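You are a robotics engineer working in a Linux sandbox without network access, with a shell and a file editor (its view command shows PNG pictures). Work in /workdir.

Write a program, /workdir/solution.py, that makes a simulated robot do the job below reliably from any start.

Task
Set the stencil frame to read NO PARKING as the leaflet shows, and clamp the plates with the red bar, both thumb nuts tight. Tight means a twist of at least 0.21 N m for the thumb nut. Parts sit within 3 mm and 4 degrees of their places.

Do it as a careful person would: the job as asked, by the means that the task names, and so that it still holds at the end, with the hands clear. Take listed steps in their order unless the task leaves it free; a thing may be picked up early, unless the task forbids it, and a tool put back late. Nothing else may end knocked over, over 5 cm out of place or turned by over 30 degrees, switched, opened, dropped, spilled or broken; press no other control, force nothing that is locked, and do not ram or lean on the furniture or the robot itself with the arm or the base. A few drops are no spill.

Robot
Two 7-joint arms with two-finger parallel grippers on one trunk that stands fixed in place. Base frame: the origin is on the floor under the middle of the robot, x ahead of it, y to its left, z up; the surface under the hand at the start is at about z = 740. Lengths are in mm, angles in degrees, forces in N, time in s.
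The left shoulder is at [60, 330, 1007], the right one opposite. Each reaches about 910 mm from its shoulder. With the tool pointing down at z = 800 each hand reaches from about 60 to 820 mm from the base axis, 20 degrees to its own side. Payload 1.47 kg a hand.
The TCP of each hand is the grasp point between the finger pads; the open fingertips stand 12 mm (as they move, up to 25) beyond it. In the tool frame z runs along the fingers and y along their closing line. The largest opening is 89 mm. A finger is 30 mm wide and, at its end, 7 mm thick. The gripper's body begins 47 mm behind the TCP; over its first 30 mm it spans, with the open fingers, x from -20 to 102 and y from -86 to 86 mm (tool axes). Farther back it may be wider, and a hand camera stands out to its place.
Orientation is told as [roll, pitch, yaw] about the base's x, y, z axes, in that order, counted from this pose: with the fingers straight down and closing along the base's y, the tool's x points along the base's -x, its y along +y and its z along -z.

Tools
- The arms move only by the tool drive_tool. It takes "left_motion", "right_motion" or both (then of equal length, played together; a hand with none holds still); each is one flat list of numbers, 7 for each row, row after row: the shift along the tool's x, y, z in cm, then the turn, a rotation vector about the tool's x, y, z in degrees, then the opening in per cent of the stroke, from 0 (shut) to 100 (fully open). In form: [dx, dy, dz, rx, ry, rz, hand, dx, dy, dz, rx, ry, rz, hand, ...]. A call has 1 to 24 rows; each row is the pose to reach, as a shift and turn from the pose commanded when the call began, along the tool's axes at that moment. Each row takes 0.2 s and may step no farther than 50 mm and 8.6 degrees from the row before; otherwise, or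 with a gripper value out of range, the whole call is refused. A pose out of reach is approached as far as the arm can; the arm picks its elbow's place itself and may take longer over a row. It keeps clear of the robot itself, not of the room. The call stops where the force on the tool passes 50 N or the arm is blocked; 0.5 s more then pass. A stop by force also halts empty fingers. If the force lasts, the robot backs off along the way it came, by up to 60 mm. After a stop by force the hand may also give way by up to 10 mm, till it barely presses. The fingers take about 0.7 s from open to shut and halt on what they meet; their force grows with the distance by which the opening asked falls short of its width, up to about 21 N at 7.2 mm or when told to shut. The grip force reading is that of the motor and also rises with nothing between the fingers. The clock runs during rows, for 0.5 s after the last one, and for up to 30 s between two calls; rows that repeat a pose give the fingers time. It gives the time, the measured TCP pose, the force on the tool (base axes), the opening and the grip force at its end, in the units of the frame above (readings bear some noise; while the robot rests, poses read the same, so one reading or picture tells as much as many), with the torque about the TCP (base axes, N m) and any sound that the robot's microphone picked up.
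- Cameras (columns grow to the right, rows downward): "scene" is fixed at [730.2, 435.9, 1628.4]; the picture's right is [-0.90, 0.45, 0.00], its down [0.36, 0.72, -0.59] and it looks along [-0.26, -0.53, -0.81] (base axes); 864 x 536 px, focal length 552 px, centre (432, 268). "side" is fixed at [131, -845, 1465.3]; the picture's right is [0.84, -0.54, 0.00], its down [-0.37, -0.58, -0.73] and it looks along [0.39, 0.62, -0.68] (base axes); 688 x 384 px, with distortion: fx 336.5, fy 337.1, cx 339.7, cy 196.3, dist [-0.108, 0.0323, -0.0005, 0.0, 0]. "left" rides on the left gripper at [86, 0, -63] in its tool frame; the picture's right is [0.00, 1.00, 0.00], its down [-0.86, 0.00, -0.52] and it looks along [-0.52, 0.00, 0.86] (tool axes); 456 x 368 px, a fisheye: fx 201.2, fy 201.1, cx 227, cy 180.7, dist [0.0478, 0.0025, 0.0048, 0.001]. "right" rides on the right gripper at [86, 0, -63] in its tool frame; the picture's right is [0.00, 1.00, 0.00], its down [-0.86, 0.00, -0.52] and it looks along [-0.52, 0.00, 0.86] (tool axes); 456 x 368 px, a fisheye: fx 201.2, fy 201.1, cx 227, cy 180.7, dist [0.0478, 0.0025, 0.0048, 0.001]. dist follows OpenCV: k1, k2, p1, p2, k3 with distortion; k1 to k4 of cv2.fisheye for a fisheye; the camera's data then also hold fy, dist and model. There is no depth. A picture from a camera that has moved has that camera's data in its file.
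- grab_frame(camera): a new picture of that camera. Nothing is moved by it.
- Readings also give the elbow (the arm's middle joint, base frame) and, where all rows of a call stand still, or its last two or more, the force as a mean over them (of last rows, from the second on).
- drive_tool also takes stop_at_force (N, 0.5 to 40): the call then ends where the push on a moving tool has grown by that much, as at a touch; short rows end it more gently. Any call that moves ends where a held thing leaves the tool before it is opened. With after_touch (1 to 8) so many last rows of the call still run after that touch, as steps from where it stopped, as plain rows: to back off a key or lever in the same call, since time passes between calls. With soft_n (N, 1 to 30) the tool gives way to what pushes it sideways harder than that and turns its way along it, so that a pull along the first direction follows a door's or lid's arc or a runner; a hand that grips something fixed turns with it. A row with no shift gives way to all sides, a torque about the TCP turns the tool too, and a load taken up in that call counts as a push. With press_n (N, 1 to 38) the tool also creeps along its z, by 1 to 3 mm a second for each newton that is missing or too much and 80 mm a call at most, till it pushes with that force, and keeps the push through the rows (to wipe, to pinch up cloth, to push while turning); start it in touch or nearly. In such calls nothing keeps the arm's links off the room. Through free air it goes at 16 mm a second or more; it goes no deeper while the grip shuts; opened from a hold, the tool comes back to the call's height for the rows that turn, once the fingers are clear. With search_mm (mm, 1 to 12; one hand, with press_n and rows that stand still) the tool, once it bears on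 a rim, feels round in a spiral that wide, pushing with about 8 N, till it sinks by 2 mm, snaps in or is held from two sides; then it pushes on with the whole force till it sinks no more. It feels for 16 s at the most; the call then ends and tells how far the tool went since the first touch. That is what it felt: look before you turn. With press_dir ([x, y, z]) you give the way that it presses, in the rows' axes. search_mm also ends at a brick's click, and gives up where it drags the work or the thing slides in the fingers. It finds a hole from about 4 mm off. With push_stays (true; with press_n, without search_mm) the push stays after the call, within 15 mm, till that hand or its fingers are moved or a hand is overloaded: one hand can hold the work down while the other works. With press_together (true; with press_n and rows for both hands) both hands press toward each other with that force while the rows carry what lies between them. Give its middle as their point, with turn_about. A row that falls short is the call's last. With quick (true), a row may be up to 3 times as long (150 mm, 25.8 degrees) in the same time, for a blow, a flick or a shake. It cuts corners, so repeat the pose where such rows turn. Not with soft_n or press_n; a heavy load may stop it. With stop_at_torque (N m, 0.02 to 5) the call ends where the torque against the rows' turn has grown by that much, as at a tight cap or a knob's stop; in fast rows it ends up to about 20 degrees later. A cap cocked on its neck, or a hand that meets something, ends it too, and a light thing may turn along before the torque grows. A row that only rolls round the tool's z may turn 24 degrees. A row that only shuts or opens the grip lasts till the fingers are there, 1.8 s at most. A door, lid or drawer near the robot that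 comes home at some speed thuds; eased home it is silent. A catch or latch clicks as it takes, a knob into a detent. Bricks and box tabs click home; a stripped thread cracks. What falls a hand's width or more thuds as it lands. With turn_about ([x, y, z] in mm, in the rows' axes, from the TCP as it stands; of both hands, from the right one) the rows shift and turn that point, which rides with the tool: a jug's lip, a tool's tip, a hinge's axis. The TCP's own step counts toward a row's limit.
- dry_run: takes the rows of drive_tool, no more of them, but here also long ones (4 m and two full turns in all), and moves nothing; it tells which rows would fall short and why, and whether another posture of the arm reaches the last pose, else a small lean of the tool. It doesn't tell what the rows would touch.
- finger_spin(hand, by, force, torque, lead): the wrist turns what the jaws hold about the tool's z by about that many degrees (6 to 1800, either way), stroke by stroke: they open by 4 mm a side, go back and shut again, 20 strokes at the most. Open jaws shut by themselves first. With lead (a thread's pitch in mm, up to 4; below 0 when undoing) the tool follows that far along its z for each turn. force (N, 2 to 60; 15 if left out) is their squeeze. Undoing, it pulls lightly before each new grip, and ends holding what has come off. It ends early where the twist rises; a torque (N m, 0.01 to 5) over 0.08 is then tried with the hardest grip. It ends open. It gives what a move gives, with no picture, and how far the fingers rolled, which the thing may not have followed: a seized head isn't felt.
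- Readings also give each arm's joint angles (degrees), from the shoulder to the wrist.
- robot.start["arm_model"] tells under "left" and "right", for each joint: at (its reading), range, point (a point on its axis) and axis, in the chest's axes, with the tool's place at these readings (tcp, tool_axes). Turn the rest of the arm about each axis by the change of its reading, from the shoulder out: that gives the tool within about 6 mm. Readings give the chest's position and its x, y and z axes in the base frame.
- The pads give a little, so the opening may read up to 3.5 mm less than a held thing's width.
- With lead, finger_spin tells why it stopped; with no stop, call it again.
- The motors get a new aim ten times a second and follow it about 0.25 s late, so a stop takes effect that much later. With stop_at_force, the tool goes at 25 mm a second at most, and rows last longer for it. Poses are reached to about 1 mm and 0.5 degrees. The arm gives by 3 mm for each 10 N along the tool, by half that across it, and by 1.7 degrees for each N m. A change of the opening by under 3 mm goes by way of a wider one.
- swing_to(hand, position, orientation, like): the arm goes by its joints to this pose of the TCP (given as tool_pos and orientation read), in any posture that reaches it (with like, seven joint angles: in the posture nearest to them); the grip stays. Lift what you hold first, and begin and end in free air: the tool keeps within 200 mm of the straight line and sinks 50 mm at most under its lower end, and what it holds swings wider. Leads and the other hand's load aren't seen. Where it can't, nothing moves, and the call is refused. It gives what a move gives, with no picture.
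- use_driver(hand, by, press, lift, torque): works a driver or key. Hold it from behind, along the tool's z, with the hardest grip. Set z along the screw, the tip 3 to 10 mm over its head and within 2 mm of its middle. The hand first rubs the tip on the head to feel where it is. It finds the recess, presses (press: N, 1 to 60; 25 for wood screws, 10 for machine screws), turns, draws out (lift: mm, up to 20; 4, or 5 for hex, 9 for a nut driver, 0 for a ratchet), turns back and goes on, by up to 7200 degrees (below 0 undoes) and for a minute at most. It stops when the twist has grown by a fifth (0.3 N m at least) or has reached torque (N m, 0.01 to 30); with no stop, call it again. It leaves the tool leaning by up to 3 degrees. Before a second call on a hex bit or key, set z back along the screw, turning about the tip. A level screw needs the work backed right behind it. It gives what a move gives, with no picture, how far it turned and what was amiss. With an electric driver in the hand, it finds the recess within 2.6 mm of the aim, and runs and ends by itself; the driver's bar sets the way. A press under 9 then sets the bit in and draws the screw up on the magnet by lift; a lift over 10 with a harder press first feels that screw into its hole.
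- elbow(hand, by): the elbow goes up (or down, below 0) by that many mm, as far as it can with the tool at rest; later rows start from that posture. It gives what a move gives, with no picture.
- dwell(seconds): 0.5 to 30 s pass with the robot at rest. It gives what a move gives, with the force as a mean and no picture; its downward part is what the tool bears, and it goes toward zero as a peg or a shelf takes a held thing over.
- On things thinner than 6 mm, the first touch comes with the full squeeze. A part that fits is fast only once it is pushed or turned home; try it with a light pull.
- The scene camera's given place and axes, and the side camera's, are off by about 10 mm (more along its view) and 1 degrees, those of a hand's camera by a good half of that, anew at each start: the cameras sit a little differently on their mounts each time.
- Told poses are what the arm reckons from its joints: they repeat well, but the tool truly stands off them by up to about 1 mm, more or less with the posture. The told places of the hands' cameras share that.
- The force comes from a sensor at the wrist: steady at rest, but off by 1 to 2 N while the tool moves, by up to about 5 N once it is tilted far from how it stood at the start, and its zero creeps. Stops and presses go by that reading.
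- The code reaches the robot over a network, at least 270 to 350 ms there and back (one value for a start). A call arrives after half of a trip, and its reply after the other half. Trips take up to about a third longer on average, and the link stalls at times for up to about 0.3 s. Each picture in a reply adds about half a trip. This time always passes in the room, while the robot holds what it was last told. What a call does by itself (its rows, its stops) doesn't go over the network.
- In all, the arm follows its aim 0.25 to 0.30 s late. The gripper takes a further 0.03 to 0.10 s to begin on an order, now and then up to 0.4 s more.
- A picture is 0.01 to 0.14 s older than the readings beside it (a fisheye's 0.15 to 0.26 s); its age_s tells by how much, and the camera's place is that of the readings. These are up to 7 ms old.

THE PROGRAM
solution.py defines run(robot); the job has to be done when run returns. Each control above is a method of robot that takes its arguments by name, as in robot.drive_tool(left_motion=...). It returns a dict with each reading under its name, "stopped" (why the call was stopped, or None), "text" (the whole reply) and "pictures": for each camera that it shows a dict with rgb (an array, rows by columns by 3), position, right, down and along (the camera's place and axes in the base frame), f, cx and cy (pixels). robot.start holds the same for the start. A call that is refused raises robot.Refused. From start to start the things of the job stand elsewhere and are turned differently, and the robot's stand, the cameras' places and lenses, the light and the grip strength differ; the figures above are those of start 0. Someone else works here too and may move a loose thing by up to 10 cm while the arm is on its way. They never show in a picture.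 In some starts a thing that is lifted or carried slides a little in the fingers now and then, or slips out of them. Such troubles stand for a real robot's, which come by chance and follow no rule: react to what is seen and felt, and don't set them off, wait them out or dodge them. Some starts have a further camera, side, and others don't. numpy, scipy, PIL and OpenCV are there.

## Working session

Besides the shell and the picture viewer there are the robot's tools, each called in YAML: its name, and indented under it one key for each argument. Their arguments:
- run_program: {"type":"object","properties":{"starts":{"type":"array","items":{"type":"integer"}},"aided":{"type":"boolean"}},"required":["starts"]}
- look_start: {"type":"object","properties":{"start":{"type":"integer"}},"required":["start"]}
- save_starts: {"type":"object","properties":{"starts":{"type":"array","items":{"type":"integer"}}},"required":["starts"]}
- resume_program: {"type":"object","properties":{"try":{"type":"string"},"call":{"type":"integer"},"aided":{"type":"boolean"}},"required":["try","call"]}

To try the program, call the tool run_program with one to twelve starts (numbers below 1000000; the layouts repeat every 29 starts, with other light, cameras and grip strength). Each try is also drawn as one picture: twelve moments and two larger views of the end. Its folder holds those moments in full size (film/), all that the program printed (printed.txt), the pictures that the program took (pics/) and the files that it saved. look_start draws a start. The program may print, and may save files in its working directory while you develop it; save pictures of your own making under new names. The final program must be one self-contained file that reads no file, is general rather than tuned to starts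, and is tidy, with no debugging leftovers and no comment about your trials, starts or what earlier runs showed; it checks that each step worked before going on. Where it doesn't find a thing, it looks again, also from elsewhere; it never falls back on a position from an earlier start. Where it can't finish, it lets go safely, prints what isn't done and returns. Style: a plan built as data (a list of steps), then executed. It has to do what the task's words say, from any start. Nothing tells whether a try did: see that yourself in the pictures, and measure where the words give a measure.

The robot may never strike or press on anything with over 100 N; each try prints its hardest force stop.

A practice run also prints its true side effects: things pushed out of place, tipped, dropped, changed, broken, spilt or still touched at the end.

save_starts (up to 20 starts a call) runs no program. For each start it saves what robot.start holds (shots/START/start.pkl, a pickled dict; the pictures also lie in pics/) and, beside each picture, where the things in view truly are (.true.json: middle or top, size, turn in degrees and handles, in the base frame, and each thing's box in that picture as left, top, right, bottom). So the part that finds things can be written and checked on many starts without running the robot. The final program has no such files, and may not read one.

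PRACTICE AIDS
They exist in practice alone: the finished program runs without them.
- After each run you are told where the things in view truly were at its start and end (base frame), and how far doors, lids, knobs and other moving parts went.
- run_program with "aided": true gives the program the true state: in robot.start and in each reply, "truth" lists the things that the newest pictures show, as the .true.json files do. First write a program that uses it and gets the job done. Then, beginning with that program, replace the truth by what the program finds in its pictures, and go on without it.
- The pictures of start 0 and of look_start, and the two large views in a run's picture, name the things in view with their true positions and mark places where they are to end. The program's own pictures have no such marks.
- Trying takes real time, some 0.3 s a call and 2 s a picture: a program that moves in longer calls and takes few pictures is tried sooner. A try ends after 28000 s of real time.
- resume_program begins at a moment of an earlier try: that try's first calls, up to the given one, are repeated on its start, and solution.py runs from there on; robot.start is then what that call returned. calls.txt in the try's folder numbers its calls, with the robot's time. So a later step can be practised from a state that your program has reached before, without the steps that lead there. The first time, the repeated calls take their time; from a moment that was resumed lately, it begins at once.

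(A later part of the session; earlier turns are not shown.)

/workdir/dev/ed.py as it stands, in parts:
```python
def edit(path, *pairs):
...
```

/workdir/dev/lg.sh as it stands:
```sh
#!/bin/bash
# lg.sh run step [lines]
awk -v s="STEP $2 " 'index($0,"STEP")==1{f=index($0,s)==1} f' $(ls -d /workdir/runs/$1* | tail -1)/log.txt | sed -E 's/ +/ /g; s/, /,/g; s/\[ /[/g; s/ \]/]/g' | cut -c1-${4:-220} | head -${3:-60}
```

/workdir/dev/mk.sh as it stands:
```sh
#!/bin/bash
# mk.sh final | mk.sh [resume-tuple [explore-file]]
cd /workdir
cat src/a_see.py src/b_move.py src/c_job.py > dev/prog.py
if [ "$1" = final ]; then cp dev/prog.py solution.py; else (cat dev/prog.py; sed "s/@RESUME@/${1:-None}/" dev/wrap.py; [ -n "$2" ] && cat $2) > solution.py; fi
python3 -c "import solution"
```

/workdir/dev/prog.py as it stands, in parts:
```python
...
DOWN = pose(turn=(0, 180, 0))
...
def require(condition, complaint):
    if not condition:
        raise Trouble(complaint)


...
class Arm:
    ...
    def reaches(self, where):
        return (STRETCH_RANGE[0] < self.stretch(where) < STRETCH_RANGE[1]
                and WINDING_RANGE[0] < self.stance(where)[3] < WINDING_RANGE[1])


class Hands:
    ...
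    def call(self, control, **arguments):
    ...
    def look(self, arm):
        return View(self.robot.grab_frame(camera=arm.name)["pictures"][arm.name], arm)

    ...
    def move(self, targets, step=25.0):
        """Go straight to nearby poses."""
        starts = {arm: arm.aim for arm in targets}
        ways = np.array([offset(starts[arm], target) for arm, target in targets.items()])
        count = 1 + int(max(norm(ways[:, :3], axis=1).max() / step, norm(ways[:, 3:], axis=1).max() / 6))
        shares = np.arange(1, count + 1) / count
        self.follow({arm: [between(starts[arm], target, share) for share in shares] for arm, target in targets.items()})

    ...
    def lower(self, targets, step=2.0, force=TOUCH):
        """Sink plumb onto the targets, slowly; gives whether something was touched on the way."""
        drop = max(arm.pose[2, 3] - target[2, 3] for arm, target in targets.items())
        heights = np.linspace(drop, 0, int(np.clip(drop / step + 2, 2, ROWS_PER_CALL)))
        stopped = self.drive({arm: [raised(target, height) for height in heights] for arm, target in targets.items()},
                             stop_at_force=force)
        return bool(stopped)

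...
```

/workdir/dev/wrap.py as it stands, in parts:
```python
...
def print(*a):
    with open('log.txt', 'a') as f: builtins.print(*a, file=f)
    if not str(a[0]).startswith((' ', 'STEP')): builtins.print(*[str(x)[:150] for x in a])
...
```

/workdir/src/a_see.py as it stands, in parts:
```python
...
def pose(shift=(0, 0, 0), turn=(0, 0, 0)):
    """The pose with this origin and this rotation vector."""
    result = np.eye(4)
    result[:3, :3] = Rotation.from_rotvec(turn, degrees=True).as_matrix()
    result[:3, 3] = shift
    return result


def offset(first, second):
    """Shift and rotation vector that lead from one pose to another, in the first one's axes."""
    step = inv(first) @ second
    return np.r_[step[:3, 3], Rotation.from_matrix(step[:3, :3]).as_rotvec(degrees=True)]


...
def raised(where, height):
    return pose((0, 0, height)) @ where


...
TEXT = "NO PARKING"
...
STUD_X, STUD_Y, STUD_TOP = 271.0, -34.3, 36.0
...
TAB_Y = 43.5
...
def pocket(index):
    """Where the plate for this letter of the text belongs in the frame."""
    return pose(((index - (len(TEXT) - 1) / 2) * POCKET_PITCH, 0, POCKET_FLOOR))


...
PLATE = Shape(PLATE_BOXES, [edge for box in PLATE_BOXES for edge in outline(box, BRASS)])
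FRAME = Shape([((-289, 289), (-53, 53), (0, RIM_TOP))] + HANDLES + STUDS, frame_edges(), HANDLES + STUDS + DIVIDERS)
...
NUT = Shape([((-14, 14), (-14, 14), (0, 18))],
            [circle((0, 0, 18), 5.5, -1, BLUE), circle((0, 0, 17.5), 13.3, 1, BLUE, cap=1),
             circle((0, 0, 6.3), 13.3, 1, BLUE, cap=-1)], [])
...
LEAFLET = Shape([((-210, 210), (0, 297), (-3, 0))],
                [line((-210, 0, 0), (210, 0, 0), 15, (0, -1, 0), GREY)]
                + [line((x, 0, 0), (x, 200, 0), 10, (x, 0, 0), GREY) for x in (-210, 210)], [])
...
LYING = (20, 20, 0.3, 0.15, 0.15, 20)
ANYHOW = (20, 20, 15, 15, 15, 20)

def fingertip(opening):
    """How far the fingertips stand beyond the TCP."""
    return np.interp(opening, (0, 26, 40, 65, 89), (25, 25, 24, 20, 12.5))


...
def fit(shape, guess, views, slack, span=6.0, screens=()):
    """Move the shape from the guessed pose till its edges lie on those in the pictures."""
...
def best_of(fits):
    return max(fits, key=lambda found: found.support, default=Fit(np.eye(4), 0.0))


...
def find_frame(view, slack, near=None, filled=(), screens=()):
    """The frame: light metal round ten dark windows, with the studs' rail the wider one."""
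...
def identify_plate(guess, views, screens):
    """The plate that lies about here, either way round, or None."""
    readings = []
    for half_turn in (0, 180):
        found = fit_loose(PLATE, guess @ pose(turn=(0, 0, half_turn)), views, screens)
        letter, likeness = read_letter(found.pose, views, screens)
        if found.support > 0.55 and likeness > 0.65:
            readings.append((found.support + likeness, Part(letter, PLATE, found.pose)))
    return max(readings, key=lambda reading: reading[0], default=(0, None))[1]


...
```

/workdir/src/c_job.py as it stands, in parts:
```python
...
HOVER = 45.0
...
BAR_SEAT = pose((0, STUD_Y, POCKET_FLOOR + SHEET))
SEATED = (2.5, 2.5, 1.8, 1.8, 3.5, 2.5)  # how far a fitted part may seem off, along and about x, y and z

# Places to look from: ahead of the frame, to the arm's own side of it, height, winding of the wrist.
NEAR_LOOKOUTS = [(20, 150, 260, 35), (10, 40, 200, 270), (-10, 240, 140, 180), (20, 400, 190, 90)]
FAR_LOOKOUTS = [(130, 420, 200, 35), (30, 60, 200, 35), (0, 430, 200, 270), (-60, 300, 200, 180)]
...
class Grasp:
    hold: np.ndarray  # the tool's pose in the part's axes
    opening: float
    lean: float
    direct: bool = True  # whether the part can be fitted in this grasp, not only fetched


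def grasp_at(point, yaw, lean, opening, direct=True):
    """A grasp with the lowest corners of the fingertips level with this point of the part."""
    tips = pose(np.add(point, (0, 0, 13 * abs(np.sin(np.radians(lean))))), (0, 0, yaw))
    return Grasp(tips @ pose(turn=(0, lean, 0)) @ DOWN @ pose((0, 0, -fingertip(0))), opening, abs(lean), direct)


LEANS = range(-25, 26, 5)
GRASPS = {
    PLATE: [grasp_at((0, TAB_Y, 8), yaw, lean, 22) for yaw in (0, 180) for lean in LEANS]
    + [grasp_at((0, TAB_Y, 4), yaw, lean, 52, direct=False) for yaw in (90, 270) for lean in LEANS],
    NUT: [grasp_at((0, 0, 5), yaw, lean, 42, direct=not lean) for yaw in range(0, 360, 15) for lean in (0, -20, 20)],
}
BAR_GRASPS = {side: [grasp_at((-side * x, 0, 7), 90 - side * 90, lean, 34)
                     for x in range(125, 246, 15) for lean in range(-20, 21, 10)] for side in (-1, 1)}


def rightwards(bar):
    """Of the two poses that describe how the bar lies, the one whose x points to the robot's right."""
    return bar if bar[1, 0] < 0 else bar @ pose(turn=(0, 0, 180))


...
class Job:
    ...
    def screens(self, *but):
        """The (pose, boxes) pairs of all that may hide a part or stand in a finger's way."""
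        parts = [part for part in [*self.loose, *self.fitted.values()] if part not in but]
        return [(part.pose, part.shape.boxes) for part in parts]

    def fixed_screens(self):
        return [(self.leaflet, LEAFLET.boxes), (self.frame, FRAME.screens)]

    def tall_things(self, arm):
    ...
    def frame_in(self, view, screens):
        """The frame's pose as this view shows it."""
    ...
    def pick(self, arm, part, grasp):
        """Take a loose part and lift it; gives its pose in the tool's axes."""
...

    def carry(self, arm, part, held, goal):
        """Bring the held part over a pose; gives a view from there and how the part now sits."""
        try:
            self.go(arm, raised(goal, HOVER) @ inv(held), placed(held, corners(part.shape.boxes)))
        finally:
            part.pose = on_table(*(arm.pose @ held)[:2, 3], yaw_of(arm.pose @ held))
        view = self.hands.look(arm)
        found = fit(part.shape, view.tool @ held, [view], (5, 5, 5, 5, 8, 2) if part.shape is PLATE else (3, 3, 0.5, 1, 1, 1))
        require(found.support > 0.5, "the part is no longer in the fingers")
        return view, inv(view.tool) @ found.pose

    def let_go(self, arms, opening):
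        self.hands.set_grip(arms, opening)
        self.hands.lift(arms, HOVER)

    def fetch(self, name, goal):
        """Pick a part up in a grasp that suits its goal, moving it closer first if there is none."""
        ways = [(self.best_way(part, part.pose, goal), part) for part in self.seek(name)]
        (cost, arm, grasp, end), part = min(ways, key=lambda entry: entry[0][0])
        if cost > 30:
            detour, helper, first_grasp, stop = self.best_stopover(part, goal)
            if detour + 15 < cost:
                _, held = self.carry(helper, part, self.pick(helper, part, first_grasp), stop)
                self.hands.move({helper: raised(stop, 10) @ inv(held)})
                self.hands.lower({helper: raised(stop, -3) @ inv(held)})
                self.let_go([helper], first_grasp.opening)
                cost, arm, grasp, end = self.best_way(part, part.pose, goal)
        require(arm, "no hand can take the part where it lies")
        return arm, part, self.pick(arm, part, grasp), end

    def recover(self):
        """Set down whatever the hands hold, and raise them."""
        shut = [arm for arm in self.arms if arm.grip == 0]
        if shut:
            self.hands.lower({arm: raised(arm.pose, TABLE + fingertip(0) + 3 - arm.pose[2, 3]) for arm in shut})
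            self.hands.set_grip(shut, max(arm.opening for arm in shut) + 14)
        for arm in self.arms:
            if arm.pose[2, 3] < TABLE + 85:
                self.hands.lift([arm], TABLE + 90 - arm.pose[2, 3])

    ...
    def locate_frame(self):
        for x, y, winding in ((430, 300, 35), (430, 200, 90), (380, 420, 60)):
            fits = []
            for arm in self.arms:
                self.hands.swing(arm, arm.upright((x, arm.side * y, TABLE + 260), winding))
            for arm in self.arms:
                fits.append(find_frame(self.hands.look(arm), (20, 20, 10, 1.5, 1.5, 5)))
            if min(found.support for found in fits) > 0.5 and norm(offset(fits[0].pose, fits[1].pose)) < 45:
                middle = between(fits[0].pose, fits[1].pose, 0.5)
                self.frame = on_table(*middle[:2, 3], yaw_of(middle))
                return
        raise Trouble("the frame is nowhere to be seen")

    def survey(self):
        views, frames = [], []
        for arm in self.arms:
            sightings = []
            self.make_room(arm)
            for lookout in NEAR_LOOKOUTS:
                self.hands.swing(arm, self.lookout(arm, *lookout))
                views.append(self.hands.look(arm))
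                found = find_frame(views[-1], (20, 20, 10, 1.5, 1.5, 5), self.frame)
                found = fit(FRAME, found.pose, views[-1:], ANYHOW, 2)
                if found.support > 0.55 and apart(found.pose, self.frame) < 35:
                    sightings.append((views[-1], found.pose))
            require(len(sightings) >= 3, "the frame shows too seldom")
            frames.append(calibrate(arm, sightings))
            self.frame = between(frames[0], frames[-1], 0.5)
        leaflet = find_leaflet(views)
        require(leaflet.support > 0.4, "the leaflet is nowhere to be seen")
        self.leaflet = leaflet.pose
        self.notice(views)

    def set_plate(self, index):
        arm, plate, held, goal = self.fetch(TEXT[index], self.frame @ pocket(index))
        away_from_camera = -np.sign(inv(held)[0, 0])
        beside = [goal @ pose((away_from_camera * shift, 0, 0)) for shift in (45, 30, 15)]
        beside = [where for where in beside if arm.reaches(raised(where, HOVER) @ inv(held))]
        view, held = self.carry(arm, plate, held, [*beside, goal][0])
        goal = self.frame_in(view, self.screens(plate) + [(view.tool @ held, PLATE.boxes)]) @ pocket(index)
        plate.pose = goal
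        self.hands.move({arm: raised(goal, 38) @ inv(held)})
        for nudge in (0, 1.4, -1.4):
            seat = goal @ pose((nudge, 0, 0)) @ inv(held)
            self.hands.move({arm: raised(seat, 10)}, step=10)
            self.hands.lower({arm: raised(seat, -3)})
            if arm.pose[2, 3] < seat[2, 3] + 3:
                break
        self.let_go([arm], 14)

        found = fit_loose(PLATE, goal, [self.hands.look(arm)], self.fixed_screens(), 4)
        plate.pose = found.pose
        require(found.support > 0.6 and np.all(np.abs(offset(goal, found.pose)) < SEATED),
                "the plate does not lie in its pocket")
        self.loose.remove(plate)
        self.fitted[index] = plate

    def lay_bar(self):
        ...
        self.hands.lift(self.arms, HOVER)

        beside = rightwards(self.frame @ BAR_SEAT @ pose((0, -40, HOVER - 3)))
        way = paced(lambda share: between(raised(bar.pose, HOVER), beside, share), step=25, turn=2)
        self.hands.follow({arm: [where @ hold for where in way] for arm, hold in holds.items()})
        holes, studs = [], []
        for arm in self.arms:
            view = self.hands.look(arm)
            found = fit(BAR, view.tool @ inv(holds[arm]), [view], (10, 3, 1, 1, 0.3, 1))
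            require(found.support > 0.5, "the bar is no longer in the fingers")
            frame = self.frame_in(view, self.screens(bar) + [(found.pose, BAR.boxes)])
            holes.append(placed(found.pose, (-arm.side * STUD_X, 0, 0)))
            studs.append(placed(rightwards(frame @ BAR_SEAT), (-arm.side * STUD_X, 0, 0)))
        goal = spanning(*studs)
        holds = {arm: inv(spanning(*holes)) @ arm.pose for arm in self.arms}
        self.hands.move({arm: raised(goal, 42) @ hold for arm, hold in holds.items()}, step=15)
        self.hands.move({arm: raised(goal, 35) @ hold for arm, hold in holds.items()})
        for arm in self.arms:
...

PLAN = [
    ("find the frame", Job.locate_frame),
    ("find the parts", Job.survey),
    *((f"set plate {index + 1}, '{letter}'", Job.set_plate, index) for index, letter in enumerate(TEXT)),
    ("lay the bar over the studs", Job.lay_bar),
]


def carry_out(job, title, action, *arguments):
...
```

View /workdir/v/a.png

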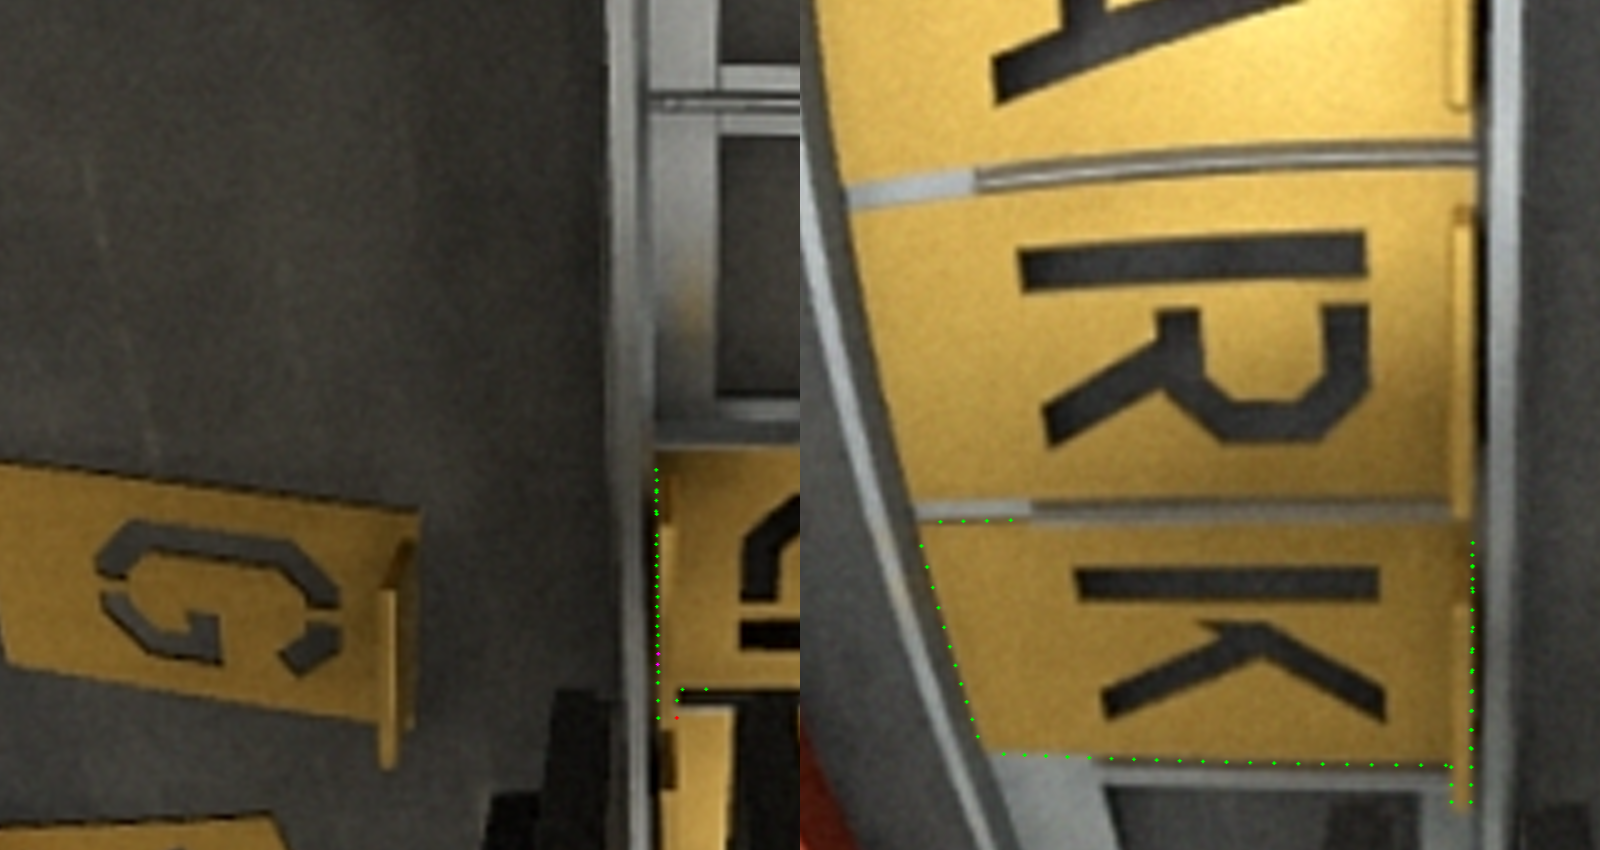

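```bash
cd /workdir && python3 - <<'E'
import sys; sys.path.insert(0,'dev'); from ed import edit
edit('src/c_job.py',
"SEATED = (2.5, 2.5, 1.8, 1.8, 3.5, 2.5)","SEATED = (2.5, 2.5, 4.0, 2.2, 4.0, 2.5)",
"[(20, 150, 260, 35), (10, 40, 200, 270), (-10, 240, 140, 180), (20, 400, 190, 90)]","[(20, 270, 260, 35), (10, 70, 190, 80), (-10, 240, 140, 180), (10, 380, 190, 270)]",
('''                found = find_frame(views[-1]''','''                if found.support > 0.55 and'''),'''                guesses = [self.frame @ pose(shift) for shift in product(range(-20, 21, 10), (-12, 0, 12), [0])]
                found = best_of(fit(FRAME, guess, views[-1:], UNCALIBRATED, 8) for guess in guesses)
''',
"find_frame(self.hands.look(arm), (20, 20, 10, 1.5, 1.5, 5))","find_frame(self.hands.look(arm), UNCALIBRATED)",
('''        found = fit(part.shape, view.tool @ held''','''        require(found.support > 0.5, "the part is no'''),'''        found = best_of(fit(part.shape, view.tool @ held, [view], grasp.slack, span, self.screens(part))
                        for span in (3, 6, 12))
''',
"def carry(self, arm, part, held, goal)","def carry(self, arm, part, grasp, held, goal)",
"self.carry(helper, part, self.pick","self.carry(helper, part, first_grasp, self.pick",
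"return arm, part, self.pick(arm, part, grasp), end","return arm, part, grasp, self.pick(arm, part, grasp), end",
('''        arm, plate, held, goal = ''','''        goal = self.frame_in(view, self.screens(plate)'''),'''        arm, plate, grasp, held, goal = self.fetch(TEXT[index], self.frame @ pocket(index))
        beside = [goal @ pose((shift, 0, 0)) for shift in (45, 30, 15) if held[0, 0] < 0]
        beside = [where for where in beside if arm.reaches(raised(where, HOVER) @ inv(held))]
        view, held = self.carry(arm, plate, grasp, held, [*beside, goal][0])
''',
"for nudge in (0, 1.4, -1.4):","for nudge in (0, 1.4, -1.4, 0):",
"seat[2, 3] + 3:","seat[2, 3] + 4.2:",
'''        return [(self.leaflet, LEAFLET.boxes), (self.frame, FRAME.screens)]
''','''        fitted = [(part.pose, part.shape.boxes) for part in self.fitted.values()]
        return [(self.leaflet, LEAFLET.boxes), (self.frame, FRAME.screens), *fitted]
''',
"    direct: bool = True  #","    slack: tuple  # how far the part may slide in the fingers\n    direct: bool  #",
"def grasp_at(point, yaw, lean, opening, direct=True)","def grasp_at(point, yaw, lean, opening, slack, direct=True)",
"    return Grasp(tips @ pose(turn=(0, lean, 0)) @ DOWN @ pose((0, 0, -fingertip(0))), opening, abs(lean), direct)",
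"    hold = tips @ pose(turn=(0, lean, 0)) @ DOWN @ pose((0, 0, -fingertip(0)))\n    return Grasp(hold, opening, abs(lean), slack, direct)",
("GRASPS = {\n","def rightwards"),'''GRASPS = {
    PLATE: [grasp_at((0, TAB_Y, 8), yaw, lean, 22, (5, 0.5, 5, 0.5, 8, 0.3)) for yaw in (0, 180) for lean in LEANS]
    + [grasp_at((0, TAB_Y, 4), yaw, lean, 52, (0.5, 5, 5, 8, 0.5, 3), False) for yaw in (90, 270) for lean in LEANS],
    NUT: [grasp_at((0, 0, 5), yaw, lean, 42, (3, 3, 0.3, 1, 1, 0.1), not lean)
          for yaw in range(0, 360, 15) for lean in (0, -20, 20)],
}
BAR_GRASPS = {side: [grasp_at((-side * x, 0, 7), 90 - side * 90, lean, 34, (10, 3, 1, 1, 0.3, 1))
                     for x in range(125, 246, 15) for lean in range(-20, 21, 10)] for side in (-1, 1)}


''',
"(10, 3, 1, 1, 0.3, 1))\n            require","grasps[arm].slack)\n            require",
'''        for arm in self.arms:
            self.hands.look(arm)
''','',
'''

PLAN = [''','''
    def screw_on_nut(self, side):
        stud = pose((side * STUD_X, STUD_Y, STUD_TOP))
        arm, nut, grasp, held, goal = self.fetch("nut", self.frame @ stud)
        view, held = self.carry(arm, nut, grasp, held, raised(goal, -20))
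        goal[:3, 3] = (self.frame_in(view, self.screens(nut) + [(view.tool @ held, NUT.boxes)]) @ stud)[:3, 3]
        self.hands.move({arm: raised(goal, 5) @ inv(held)}, step=10)
        self.hands.lower({arm: raised(goal, -6) @ inv(held)}, step=1)
        print("  nut bottom over stud", offset(goal, arm.pose @ held))
        self.hands.look(arm)
        for _ in range(6):
            reply = self.hands.call("finger_spin", hand=arm.name, by=1800, force=15, torque=0.3, lead=1.0)
            arm.aim, arm.grip = arm.pose, arm.opening
            print("  nut bottom over stud", offset(goal, arm.pose @ held), {k: v for k, v in reply.items() if not k.startswith(("left", "right", "chest", "text", "truth"))})
            fit(NUT, goal, [self.hands.look(arm)], (.3, .3, 20, 1, 1, .1), 12)
            if "twist" in reply["text"].lower() and "no stop" not in reply["text"].lower():
                break
        self.let_go([arm], 42)
        self.hands.look(arm)
        self.loose.remove(nut)


PLAN = [''',
'''Job.lay_bar),
''','''Job.lay_bar),
    ("screw on the first nut", Job.screw_on_nut, -1),
    ("screw on the second nut", Job.screw_on_nut, 1),
''')
edit('src/a_see.py',"ANYHOW = ","UNCALIBRATED = (20, 20, 10, 1.5, 1.5, 5)\nANYHOW = ")
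E
echo "PLAN[2:12]=[]; PLAN[-1:]=[]" > dev/x1.py; dev/mk.sh None dev/x1.py
```

```text
(no output)
```

run_program:
  starts: [10,24,28]
  aided: true

```text
start 10: the program ran to its end; ended at 311 s after 59 calls; force stops 0; side effects: none; picture: runs/010_start10/film.png
truly, at the start (base frame, mm): stencil frame middle [565.0, -68.0, 758.0], turned -89.0 degrees; letter n plate middle [736.0, 187.0, 750.0], turned -94.0 degrees; letter o plate middle [723.0, -223.0, 750.0], turned 54.0 degrees; blank plate middle [728.0, 106.0, 750.0], turned -94.0 degrees; letter p plate middle [774.0, 325.0, 750.0], turned 143.0 degrees; letter a plate middle [841.0, -387.0, 750.0], turned 22.0 degrees; letter r plate middle [592.0, 325.0, 750.0], turned -168.0 degrees; letter k plate middle [757.0, 1.0, 750.0], turned 175.0 degrees; letter i plate middle [522.0, -448.0, 750.0], turned -105.0 degrees; letter n plate middle [692.0, -349.0, 750.0], turned -88.0 degrees; letter g plate middle [736.0, -104.0, 750.0], turned -90.0 degrees; clamp bar middle [454.0, -56.0, 748.0], turned -93.0 degrees; thumb nut middle [486.0, 270.0, 749.0], turned 32.0 degrees; thumb nut middle [681.0, -411.0, 749.0], turned -129.0 degrees
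truly, at the end (base frame, mm): stencil frame middle [563.0, -67.0, 758.0], turned -88.0 degrees; letter n plate middle [736.0, 187.0, 750.0], turned -94.0 degrees; letter o plate middle [723.0, -223.0, 750.0], turned 54.0 degrees; blank plate middle [728.0, 106.0, 750.0], turned -94.0 degrees; letter p plate middle [774.0, 325.0, 750.0], turned 143.0 degrees; letter a plate middle [841.0, -387.0, 750.0], turned 22.0 degrees; letter r plate middle [592.0, 325.0, 750.0], turned -168.0 degrees; letter k plate middle [757.0, 1.0, 750.0], turned 175.0 degrees; letter i plate middle [522.0, -448.0, 750.0], turned -105.0 degrees; letter n plate middle [692.0, -349.0, 750.0], turned -88.0 degrees; letter g plate middle [736.0, -104.0, 750.0], turned -90.0 degrees; clamp bar middle [529.0, -69.0, 753.0], turned -88.0 degrees; thumb nut middle [521.0, 203.0, 770.0], turned -30.0 degrees; thumb nut middle [681.0, -411.0, 749.0], turned -129.0 degrees
ALL DONE calls 59 t=310.2 real=659

start 24: the program ran to its end; ended at 329 s after 61 calls; force stops 0; side effects: none; picture: runs/010_start24/film.png
truly, at the start (base frame, mm): stencil frame middle [383.0, -2.0, 758.0], turned 92.0 degrees; letter n plate middle [592.0, 281.0, 750.0], turned -124.0 degrees; letter o plate middle [575.0, -211.0, 750.0], turned -86.0 degrees; blank plate middle [548.0, 108.0, 750.0], turned -108.0 degrees; letter p plate middle [446.0, 402.0, 750.0], turned -158.0 degrees; letter a plate middle [570.0, -298.0, 750.0], turned -77.0 degrees; letter r plate middle [340.0, 381.0, 750.0], turned 156.0 degrees; letter k plate middle [564.0, 11.0, 750.0], turned -102.0 degrees; letter i plate middle [406.0, -429.0, 750.0], turned 11.0 degrees; letter n plate middle [540.0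, -416.0, 750.0], turned 32.0 degrees; letter g plate middle [581.0, -88.0, 750.0], turned 126.0 degrees; clamp bar middle [286.0, 0.0, 748.0], turned -89.0 degrees; thumb nut middle [230.0, 51.0, 749.0], turned 101.0 degrees; thumb nut middle [314.0, -427.0, 749.0], turned -42.0 degrees; leaflet middle [790.0, -43.0, 873.0], turned -79.0 degrees
truly, at the end (base frame, mm): stencil frame middle [382.0, -2.0, 758.0], turned 92.0 degrees; letter n plate middle [592.0, 281.0, 750.0], turned -124.0 degrees; letter o plate middle [575.0, -211.0, 750.0], turned -86.0 degrees; blank plate middle [548.0, 108.0, 750.0], turned -108.0 degrees; letter p plate middle [446.0, 402.0, 750.0], turned -158.0 degrees; letter a plate middle [570.0, -298.0, 750.0], turned -77.0 degrees; letter r plate middle [340.0, 381.0, 750.0], turned 156.0 degrees; letter k plate middle [564.0, 11.0, 750.0], turned -102.0 degrees; letter i plate middle [406.0, -429.0, 750.0], turned 11.0 degrees; letter n plate middle [540.0, -416.0, 750.0], turned 32.0 degrees; letter g plate middle [581.0, -88.0, 750.0], turned 126.0 degrees; clamp bar middle [416.0, -1.0, 753.0], turned -88.0 degrees; thumb nut middle [230.0, 51.0, 749.0], turned 101.0 degrees; thumb nut middle [424.0, -272.0, 770.0], turned -64.0 degrees; leaflet middle [790.0, -43.0, 873.0], turned -79.0 degrees
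ALL DONE calls 61 t=328.7 real=710

start 28: the program ran to its end; ended at 354 s after 78 calls; force stops 0; side effects: none; picture: runs/010_start28/film.png
truly, at the start (base frame, mm): stencil frame middle [517.0, -124.0, 758.0], turned -89.0 degrees; letter n plate middle [644.0, 110.0, 750.0], turned -92.0 degrees; letter o plate middle [647.0, -472.0, 750.0], turned -1.0 degrees; blank plate middle [699.0, -95.0, 750.0], turned -95.0 degrees; letter p plate middle [508.0, 272.0, 750.0], turned 175.0 degrees; letter a plate middle [674.0, -315.0, 750.0], turned 97.0 degrees; letter r plate middle [667.0, 252.0, 750.0], turned -104.0 degrees; letter k plate middle [371.0, -231.0, 750.0], turned 101.0 degrees; letter i plate middle [396.0, -481.0, 750.0], turned -150.0 degrees; letter n plate middle [395.0, -329.0, 750.0], turned -147.0 degrees; letter g plate middle [647.0, -193.0, 750.0], turned -80.0 degrees; clamp bar middle [369.0, 155.0, 748.0], turned 91.0 degrees; thumb nut middle [422.0, 227.0, 749.0], turned -144.0 degrees; thumb nut middle [512.0, -467.0, 749.0], turned -131.0 degrees
truly, at the end (base frame, mm): stencil frame middle [514.0, -124.0, 758.0], turned -88.0 degrees; letter n plate middle [644.0, 110.0, 750.0], turned -92.0 degrees; letter o plate middle [647.0, -472.0, 750.0], turned -1.0 degrees; blank plate middle [699.0, -95.0, 750.0], turned -95.0 degrees; letter p plate middle [508.0, 272.0, 750.0], turned 175.0 degrees; letter a plate middle [674.0, -315.0, 750.0], turned 97.0 degrees; letter r plate middle [667.0, 252.0, 750.0], turned -104.0 degrees; letter k plate middle [371.0, -231.0, 750.0], turned 101.0 degrees; letter i plate middle [396.0, -481.0, 750.0], turned -150.0 degrees; letter n plate middle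 [393.0, -330.0, 750.0], turned -145.0 degrees; letter g plate middle [647.0, -193.0, 750.0], turned -80.0 degrees; clamp bar middle [480.0, -126.0, 753.0], turned 92.0 degrees; thumb nut middle [472.0, 145.0, 770.0], turned -160.0 degrees; thumb nut middle [512.0, -467.0, 749.0], turned -131.0 degrees; leaflet middle [874.0, -55.0, 873.0], turned -92.0 degrees
lay the bar over the studs: the move was stopped: stopped in row 9 (right hand): the held thing left the tool; the commanded pose is now the measured 
lay the bar over the studs: the bar does not lie where it was seen
ALL DONE calls 78 t=353.7 real=725
```

```bash
cd /workdir && dev/lg.sh 010_start10 3 100 330 | grep -vE "^ miss|view" | sed -E 's/ q\[[^]]* (-?[0-9]+)\]/ j7 \1/' | cut -c1-300 | tail -36
```

```text
STEP 3 screw on the first nut after call 39 t=90.4 real=195
 c40 t95.8 drive park>travel>follow r [390.0,-534.7,908.8] [-0.3,0.0,-151.5] F[0.0,0.0,-0.3] T[0.0,0.01,0.01] o31.6/0.1 j7 -59 
 c41 t98.3 drive go>travel>follow l [484.4,270.2,815.2] [0.2,0.0,-134.9] F[0.0,-0.1,-0.1] T[0.02,0.03,-0.01] o41.6/0.1 j7 54 
 fit NUT 0.98 d[0.59 -0.28 -0.01 0. 0. -0.] at[485.46 269.94 740.58 0. 0. -0.]
 c43 t101.6 drive fetch>pick>lower l [484.8,270.4,769.9] [0.1,0.0,-134.8] F[0.3,0.3,0.2] T[-0.04,0.04,-0.02] o41.6/0.0 j7 56 
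 c44 t103.0 drive fetch>pick>set_grip l [484.8,270.4,770.0] [0.1,0.0,-134.8] F[0.2,0.2,0.0] T[-0.04,0.03,-0.02] o27.2/27.8 j7 56 
 c45 t104.5 drive lift>move>follow l [484.9,270.1,815.0] [0.1,0.0,-134.9] F[0.2,-0.1,-0.3] T[0.02,0.04,-0.01] o27.2/27.6 j7 54 
 c46 t107.1 drive go>travel>follow l [524.5,202.8,830.2] [0.0,0.0,165.1] F[0.1,0.1,-0.1] T[0.01,0.04,-0.01] o27.2/27.4 j7 4 
 fit NUT 0.98 d[-0.25 -0.36 -0. -0.07 0.41 -0.] at[524.23 202.68 800.63 0.01 0.5 -60.11]
 fit NUT 0.98 d[-0.25 -0.36 -0. -0.07 0.42 -0.] at[524.23 202.68 800.63 0.01 0.51 -60.11]
 fit NUT 0.98 d[-0.24 -0.36 -0. -0.08 0.41 -0.] at[524.23 202.68 800.63 0.01 0.5 -60.11]
 fit FRAME 0.83 d[0.59 0.43 -0.01 -0.06 0.02 0.05] at[564.59 -68.43 739.99 -0.06 0.02 -88.84]
 c48 t109.0 drive screw_on_nut>move>follow l [525.3,202.0,810.3] [0.1,0.3,164.8] F[0.1,0.0,-0.3] T[0.0,0.02,-0.02] o27.2/27.7 j7 5 
 c49 t112.2 drive screw_on_nut>lower l [525.0,201.9,799.5] [0.2,0.3,164.9] F[0.3,0.5,-2.6] T[-0.24,0.1,0.01] o27.2/28.1 j7 5 
 nut bottom over stud [0.03 -0.04 -6.05 0.07 0.13 0.05]
 c51 t177.0 finge <module>>screw_on_nut l [523.9,202.3,797.7] [-0.3,-0.3,-25.5] F[0.4,0.5,0.1] T[-0.06,0.08,-0.02] o41.2/0.1 j7 -174 
 TEXT fingers rolled: 1090.0 | strokes: 7
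 nut bottom over stud [-0.49 -0.38 -7.85 -1.34 0.12 169.64] {'stopped': None,'clock': 177.0,'fingers rolled': 1090.0,'strokes': 7,'pictures': {}}
 fit NUT 0.97 d[-0.1 0.06 -9.81 0.11 -0.42 0.] at[524.84 201.92 766.31 0.11 -0.42 -60.35]
 c53 t238.4 finge <module>>screw_on_nut l [522.9,202.4,796.9] [-0.9,0.3,-26.2] F[0.6,-0.2,0.0] T[0.05,0.1,-0.01] o41.2/0.0 j7 -176 
 TEXT fingers rolled: 900.0 | strokes: 6
 nut bottom over stud [-1.15 -1.63 -8.65 -1.22 1.38 168.95] {'stopped': None,'clock': 238.4,'fingers rolled': 900.0,'strokes': 6,'pictures': {}}
 fit NUT 0.86 d[0.08 -0.18 -13.56 0.8 -0.42 -0.] at[524.73 201.65 762.57 0.8 -0.42 -60.35]
 c55 t307.0 finge <module>>screw_on_nut l [521.7,203.0,796.2] [0.5,1.2,45.0] F[0.3,-0.2,-0.2] T[0.05,0.06,0.0] o41.2/0.0 j7 -111 STOP the twist at the wrist rose to the torque asked for
 TEXT fingers rolled: 849.0 | strokes: 7 | stopped: the twist at the wrist rose to the torque asked for
 nut bottom over stud [-2.83 -2.54 -9.35 -0.45 -0.96 -119.85] {'stopped': 'the twist at the wrist rose to the torque asked for','clock': 307.0,'fingers rolled': 849.0,'strokes': 7,'pictures': {}}
 fit NUT 0.81 d[-1.41 -0.57 -16.49 2.14 -4.62 0.] at[523.64 202.75 759.63 2.15 -4.62 -60.44]
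 c57 t308.7 drive screw_on_nut>let_go>set_grip l [521.7,203.0,796.2] [0.5,1.2,45.0] F[0.3,0.2,0.2] T[0.01,0.06,0.0] o41.2/0.1 j7 -111 
 c58 t310.2 drive lift>move>follow l [521.2,203.3,841.2] [0.5,1.2,45.0] F[0.4,0.1,0.1] T[0.01,0.06,-0.01] o41.2/0.1 j7 -114 
ALL DONE calls 59 t=310.2 real=659
```

```bash
cd /workdir && for r in 24 28; do dev/lg.sh 010_start$r 3 100 330 | grep -vE "^ miss|view" | sed -E 's/ q\[[^]]* (-?[0-9]+)\]/ j7 \1/; s/\{.*//' | cut -c1-200 | grep -A22 "screw_on_nut>lower" | grep -vE "let_go|lift"; done; python3 dev/lv.py 010_start10 18 21
```

```text
 c49 t114.4 drive screw_on_nut>lower r [425.3,-270.7,804.7] [-0.3,0.5,-171.0] F[0.1,-0.2,0.0] T[0.01,0.01,0.0] o27.3/28.2 j7 0 STOP stopped in row 10 (right hand): touch
 nut bottom over stud [-0.18 -0.33 -1.3 -0.03 -0.08 -0.16]
 c51 t178.3 finge <module>>screw_on_nut r [424.1,-271.1,802.5] [-1.0,-0.5,39.2] F[0.2,-0.3,-0.4] T[0.05,-0.01,0.02] o41.3/0.1 j7 151 
 TEXT fingers rolled: 1050.0 | strokes: 7
 nut bottom over stud [0.46 1.39 -3.5 -1.38 -1.06 -149.95] 
 fit NUT 0.95 d[0.38 0.08 -9.82 -0.99 0.74 -0.] at[425.24 -270.56 766.59 -0.99 0.74 129.15]
 c53 t239.1 finge <module>>screw_on_nut r [424.1,-271.5,800.1] [-0.4,0.1,39.4] F[-0.2,-0.1,-0.1] T[0.01,-0.06,0.02] o41.3/0.1 j7 150 
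 TEXT fingers rolled: 900.0 | strokes: 6
 nut bottom over stud [0.46 1.95 -5.9 -0.38 -0.48 -149.76] 
 fit NUT 0.94 d[0.32 0.11 -12.62 -1.23 0.77 -0.] at[425.26 -270.63 763.79 -1.23 0.77 129.15]
 c55 t300.4 finge <module>>screw_on_nut r [424.8,-271.8,797.9] [0.3,0.8,39.2] F[0.1,-0.1,0.0] T[0.01,-0.03,0.0] o41.3/0.1 j7 150 
 TEXT fingers rolled: 900.0 | strokes: 6
 nut bottom over stud [0.15 1.96 -8.09 0.78 0.19 -149.96] 
 fit NUT 0.97 d[0.11 0.05 -15.35 -1.01 0.29 0.] at[425.44 -270.75 761.06 -1.01 0.29 129.16]
 c57 t325.3 finge <module>>screw_on_nut r [424.0,-271.7,796.9] [0.6,0.2,101.5] F[0.4,-0.2,-0.3] T[0.02,0.03,-0.01] o41.3/0.0 j7 88 STOP the twist at the wrist rose to the torque asked for
 TEXT fingers rolled: 132.0 | strokes: 3 | stopped: the twist at the wrist rose to the torque asked for
 nut bottom over stud [0.17 2.5 -9.1 0.97 -0.08 -87.66] 
 fit NUT 0.97 d[0.26 1. -14.97 -3.45 -0.19 -0.01] at[424.61 -271.24 761.44 -3.45 -0.19 129.16]
ALL DONE calls 61 t=328.7 real=710
 c68 t157.9 drive screw_on_nut>lower l [478.5,146.1,799.7] [-0.3,0.7,156.3] F[-0.1,0.2,-0.4] T[-0.04,-0.01,-0.01] o27.6/19.4 j7 6 
 nut bottom over stud [0.2 0.01 -5.91 0.34 -0.11 -0.05]
 c70 t221.9 finge <module>>screw_on_nut l [476.7,146.8,795.7] [-0.3,-0.4,-44.5] F[0.0,0.0,-0.2] T[0.02,-0.01,-0.01] o41.6/0.0 j7 -175 
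 TEXT fingers rolled: 1100.0 | strokes: 7
 nut bottom over stud [-1.44 0.05 -9.91 -1.17 1.1 159.14] 
 fit NUT 0.81 d[-0.37 -0.46 -11.53 1.28 -1.29 0.] at[477.98 145.75 764.88 1.28 -1.29 -8.76]
 c72 t282.2 finge <module>>screw_on_nut l [473.7,146.4,794.7] [0.4,0.4,-35.3] F[0.0,-0.1,-0.2] T[0.03,-0.01,-0.01] o41.6/0.0 j7 -173 
 TEXT fingers rolled: 890.0 | strokes: 6
 nut bottom over stud [-4.51 -0.24 -10.91 -0.57 -0.33 168.34] 
 fit NUT 0.77 d[-0.56 -0.93 -15.06 2.46 -2.13 -0.] at[477.71 145.32 761.34 2.46 -2.13 -8.79]
 c74 t350.3 finge <module>>screw_on_nut l [472.4,146.2,791.9] [0.1,-0.4,33.4] F[0.6,0.1,0.0] T[0.0,0.07,-0.01] o41.6/0.0 j7 -111 STOP the twist at the wrist rose to the torque asked for
 TEXT fingers rolled: 849.0 | strokes: 7 | stopped: the twist at the wrist rose to the torque asked for
 nut bottom over stud [-5.69 -0.45 -13.71 1.27 0.37 -122.95] 
 fit NUT 0.61 d[-0.89 0.81 -19.95 -2.94 -3.86 -0.02] at[477.65 147.09 756.46 -2.94 -3.86 -8.67]
ALL DONE calls 78 t=353.7 real=725
```

View /workdir/v/a.png

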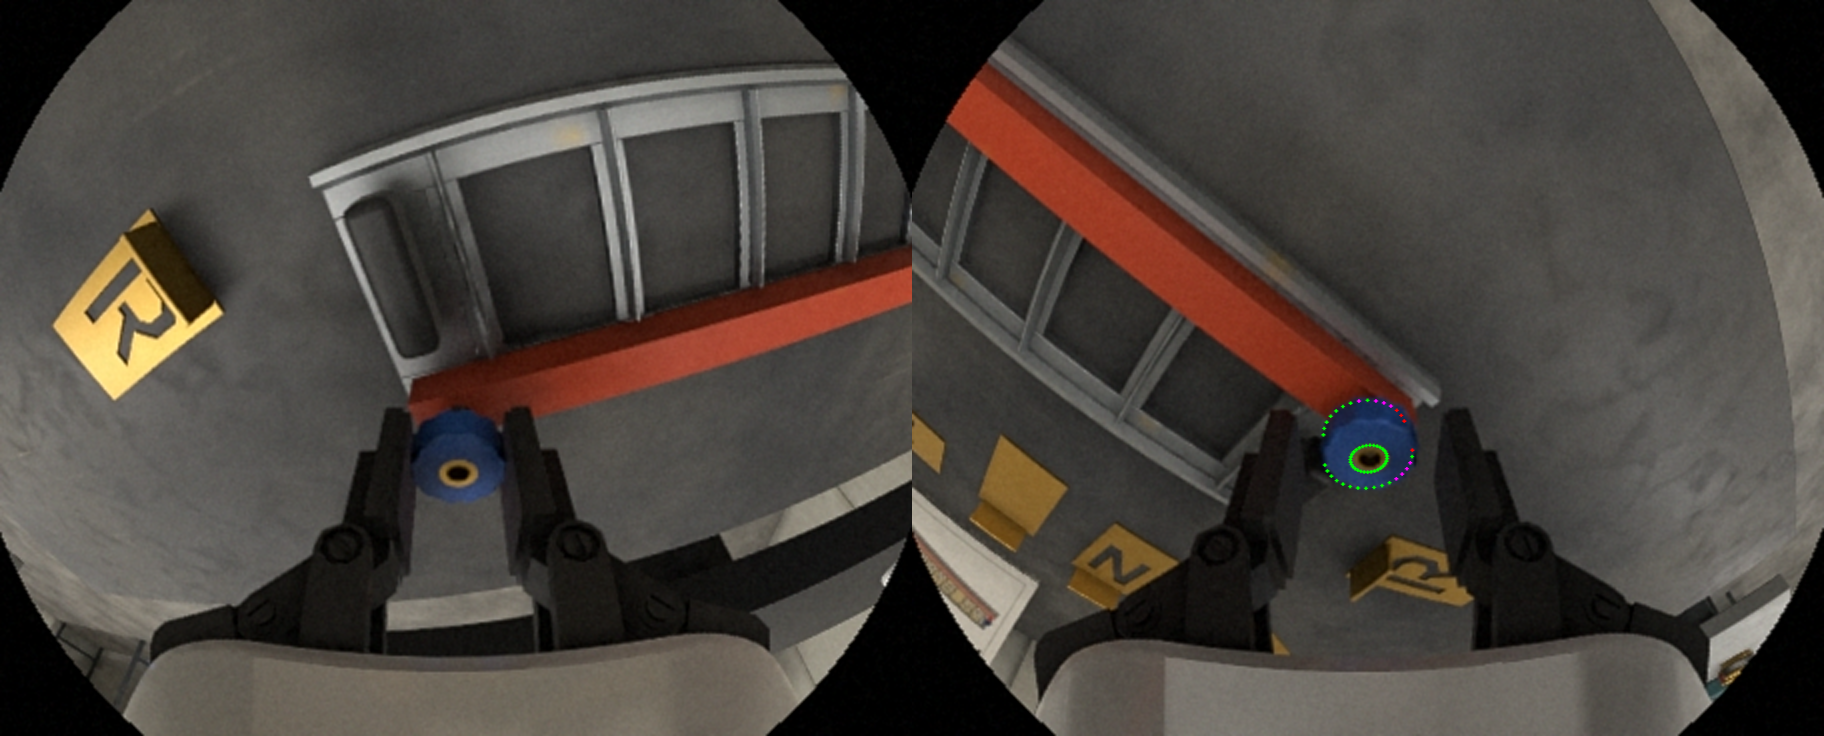

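```bash
cd /workdir && dev/lg.sh 010_start28 2 100 400 | grep -vE "^ miss|view" | sed -E 's/ q\[[^]]*\]//g; s/ T\[[^]]*\]//g' | cut -c1-230 | sed -n 4,24p; grep -hE "mounts|^ frame" runs/010*/log.txt
```

```text
 fit BAR 0.98 d[-0.71 0.26 0.11 -0. -0.08 -0.23] at[368.4 155.58 740.41 -0. -0.08 -89.49]
 c27 t74.7 drive lay_bar>lower l [367.0,340.6,772.0] [-0.1,-0.2,-89.3] F[0.0,-0.2,0.1] o33.6/0.0 r [370.3,-29.4,772.7] [0.0,0.1,90.6] F[0.2,0.5,0.1] o33.6/0.0 
 c28 t76.4 drive lay_bar>set_grip l [366.9,340.5,772.1] [-0.1,-0.2,-89.4] F[0.0,-0.1,0.0] o18.1/20.0 r [370.1,-29.5,772.7] [0.0,0.1,90.6] F[0.1,0.4,0.4] o18.1/19.7 
 c29 t78.0 drive lift>move>follow l [367.1,340.3,817.3] [0.0,-0.2,-89.4] F[-0.4,1.0,-1.4] o18.1/19.6 r [369.8,-29.0,817.7] [0.0,0.1,90.5] F[0.0,-1.0,-1.1] o18.1/19.9 
 c30 t80.7 drive lay_bar>follow l [409.6,175.4,819.9] [0.0,-0.1,-89.5] F[0.6,-1.3,0.2] o18.1/20.1 r [414.8,-194.9,818.7] [0.1,0.0,90.5] F[1.2,-2.7,-0.3] o0.0/16.9 STOP stopped in row 9 (right hand): the held thing left the tool
lay the bar over the studs: the move was stopped: stopped in row 9 (right hand): the held thing left the tool; the commanded pose is now the measured one
 c31 t84.9 drive recover>lower l [409.1,177.9,789.0] [0.0,0.7,-89.4] F[-0.3,-0.4,0.4] o18.1/19.7 r [414.3,-191.0,789.0] [0.2,-0.1,90.2] F[0.0,-0.3,0.1] o0.0/16.4 STOP stopped in row 17 (left hand): touch
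 c32 t86.7 drive recover>set_grip l [409.2,178.0,789.1] [-0.2,0.3,-89.4] F[-0.1,0.0,0.2] o32.8/0.0 r [414.3,-191.0,789.0] [0.2,-0.1,90.2] F[0.2,-0.1,-0.1] o32.1/0.0 
 c33 t88.2 drive lift>move>follow l [408.8,177.8,830.5] [-0.1,0.2,-89.4] F[0.0,0.1,-0.2] o32.8/0.2 
 c34 t89.7 drive lift>move>follow r [414.6,-191.0,831.0] [0.1,-0.1,90.2] F[-0.1,0.1,-0.1] o32.1/0.0 
 c35 t91.8 drive lay_bar>travel>follow r [369.4,-27.0,818.2] [0.1,0.0,90.6] F[0.3,-0.1,-0.1] o34.0/0.0 
 c37 t94.5 drive lay_bar>travel>follow l [366.0,342.9,818.3] [-0.1,0.2,-89.5] F[-0.5,-0.2,0.1] o33.6/0.1 
 fit BAR 0.00 d[-0. -0. 0. 0. 0. 0.] at[368.4 155.58 740.41 0. 0. -89.49]
 fit BAR 0.00 d[0. -0. -0. -0. -0. 0.] at[368.4 155.58 740.41 -0. -0.08 -89.49]
 fit BAR 0.00 d[0. -0. -0. -0. -0. 0.] at[368.4 155.58 740.41 -0. -0.08 -89.49]
 fit BAR 0.00 d[-0. -0. 0. 0. 0. 0.] at[368.4 155.58 740.41 0. 0. -89.49]
 fit BAR 0.00 d[-0. -0. 0. 0. 0. 0.] at[368.4 155.58 740.41 0. 0. -89.49]
 c39 t99.9 drive park>travel>follow l [389.5,439.3,911.6] [-0.3,0.0,138.0] F[-0.1,0.2,0.3] o33.6/0.2 
 c40 t102.0 drive go>travel>follow r [367.8,157.2,910.5] [-0.2,0.1,103.7] F[0.4,-0.2,0.0] o88.8/0.0 
lay the bar over the studs: the bar does not lie where it was seen
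 c42 t107.6 drive lay_bar>travel>follow r [411.6,-191.1,819.9] [0.2,-2.1,90.6] F[0.0,0.0,0.0] o33.6/0.1 
 mounts [-0.51  3.23 -2.88 -0.37  0.01  0.63] [ 7.36  1.68 -7.11  0.69  0.46 -0.  ]
 frame [564.15 -67.85 740.     0.     0.   -88.89] leaflet [825.07 -61.37 743.8   59.77  -0.03 -97.82]
 mounts [ 1.73  0.21  0.06 -0.23 -0.37 -0.38] [-4.37 -2.09 -1.57 -0.34 -0.11  0.01]
 frame [382.58  -1.32 740.     0.     0.    91.9 ] leaflet [696.35 -59.83 743.96  62.43   0.44 -78.95]
 mounts [-0.63  3.   -3.37 -0.2   0.28 -0.08] [ 0.13  0.96 -4.19 -0.28  0.43 -0.52]
 frame [ 516.92 -123.91  740.      0.      0.    -88.96] leaflet [776.46 -51.43 743.67  59.25   0.11 -92.14]
```

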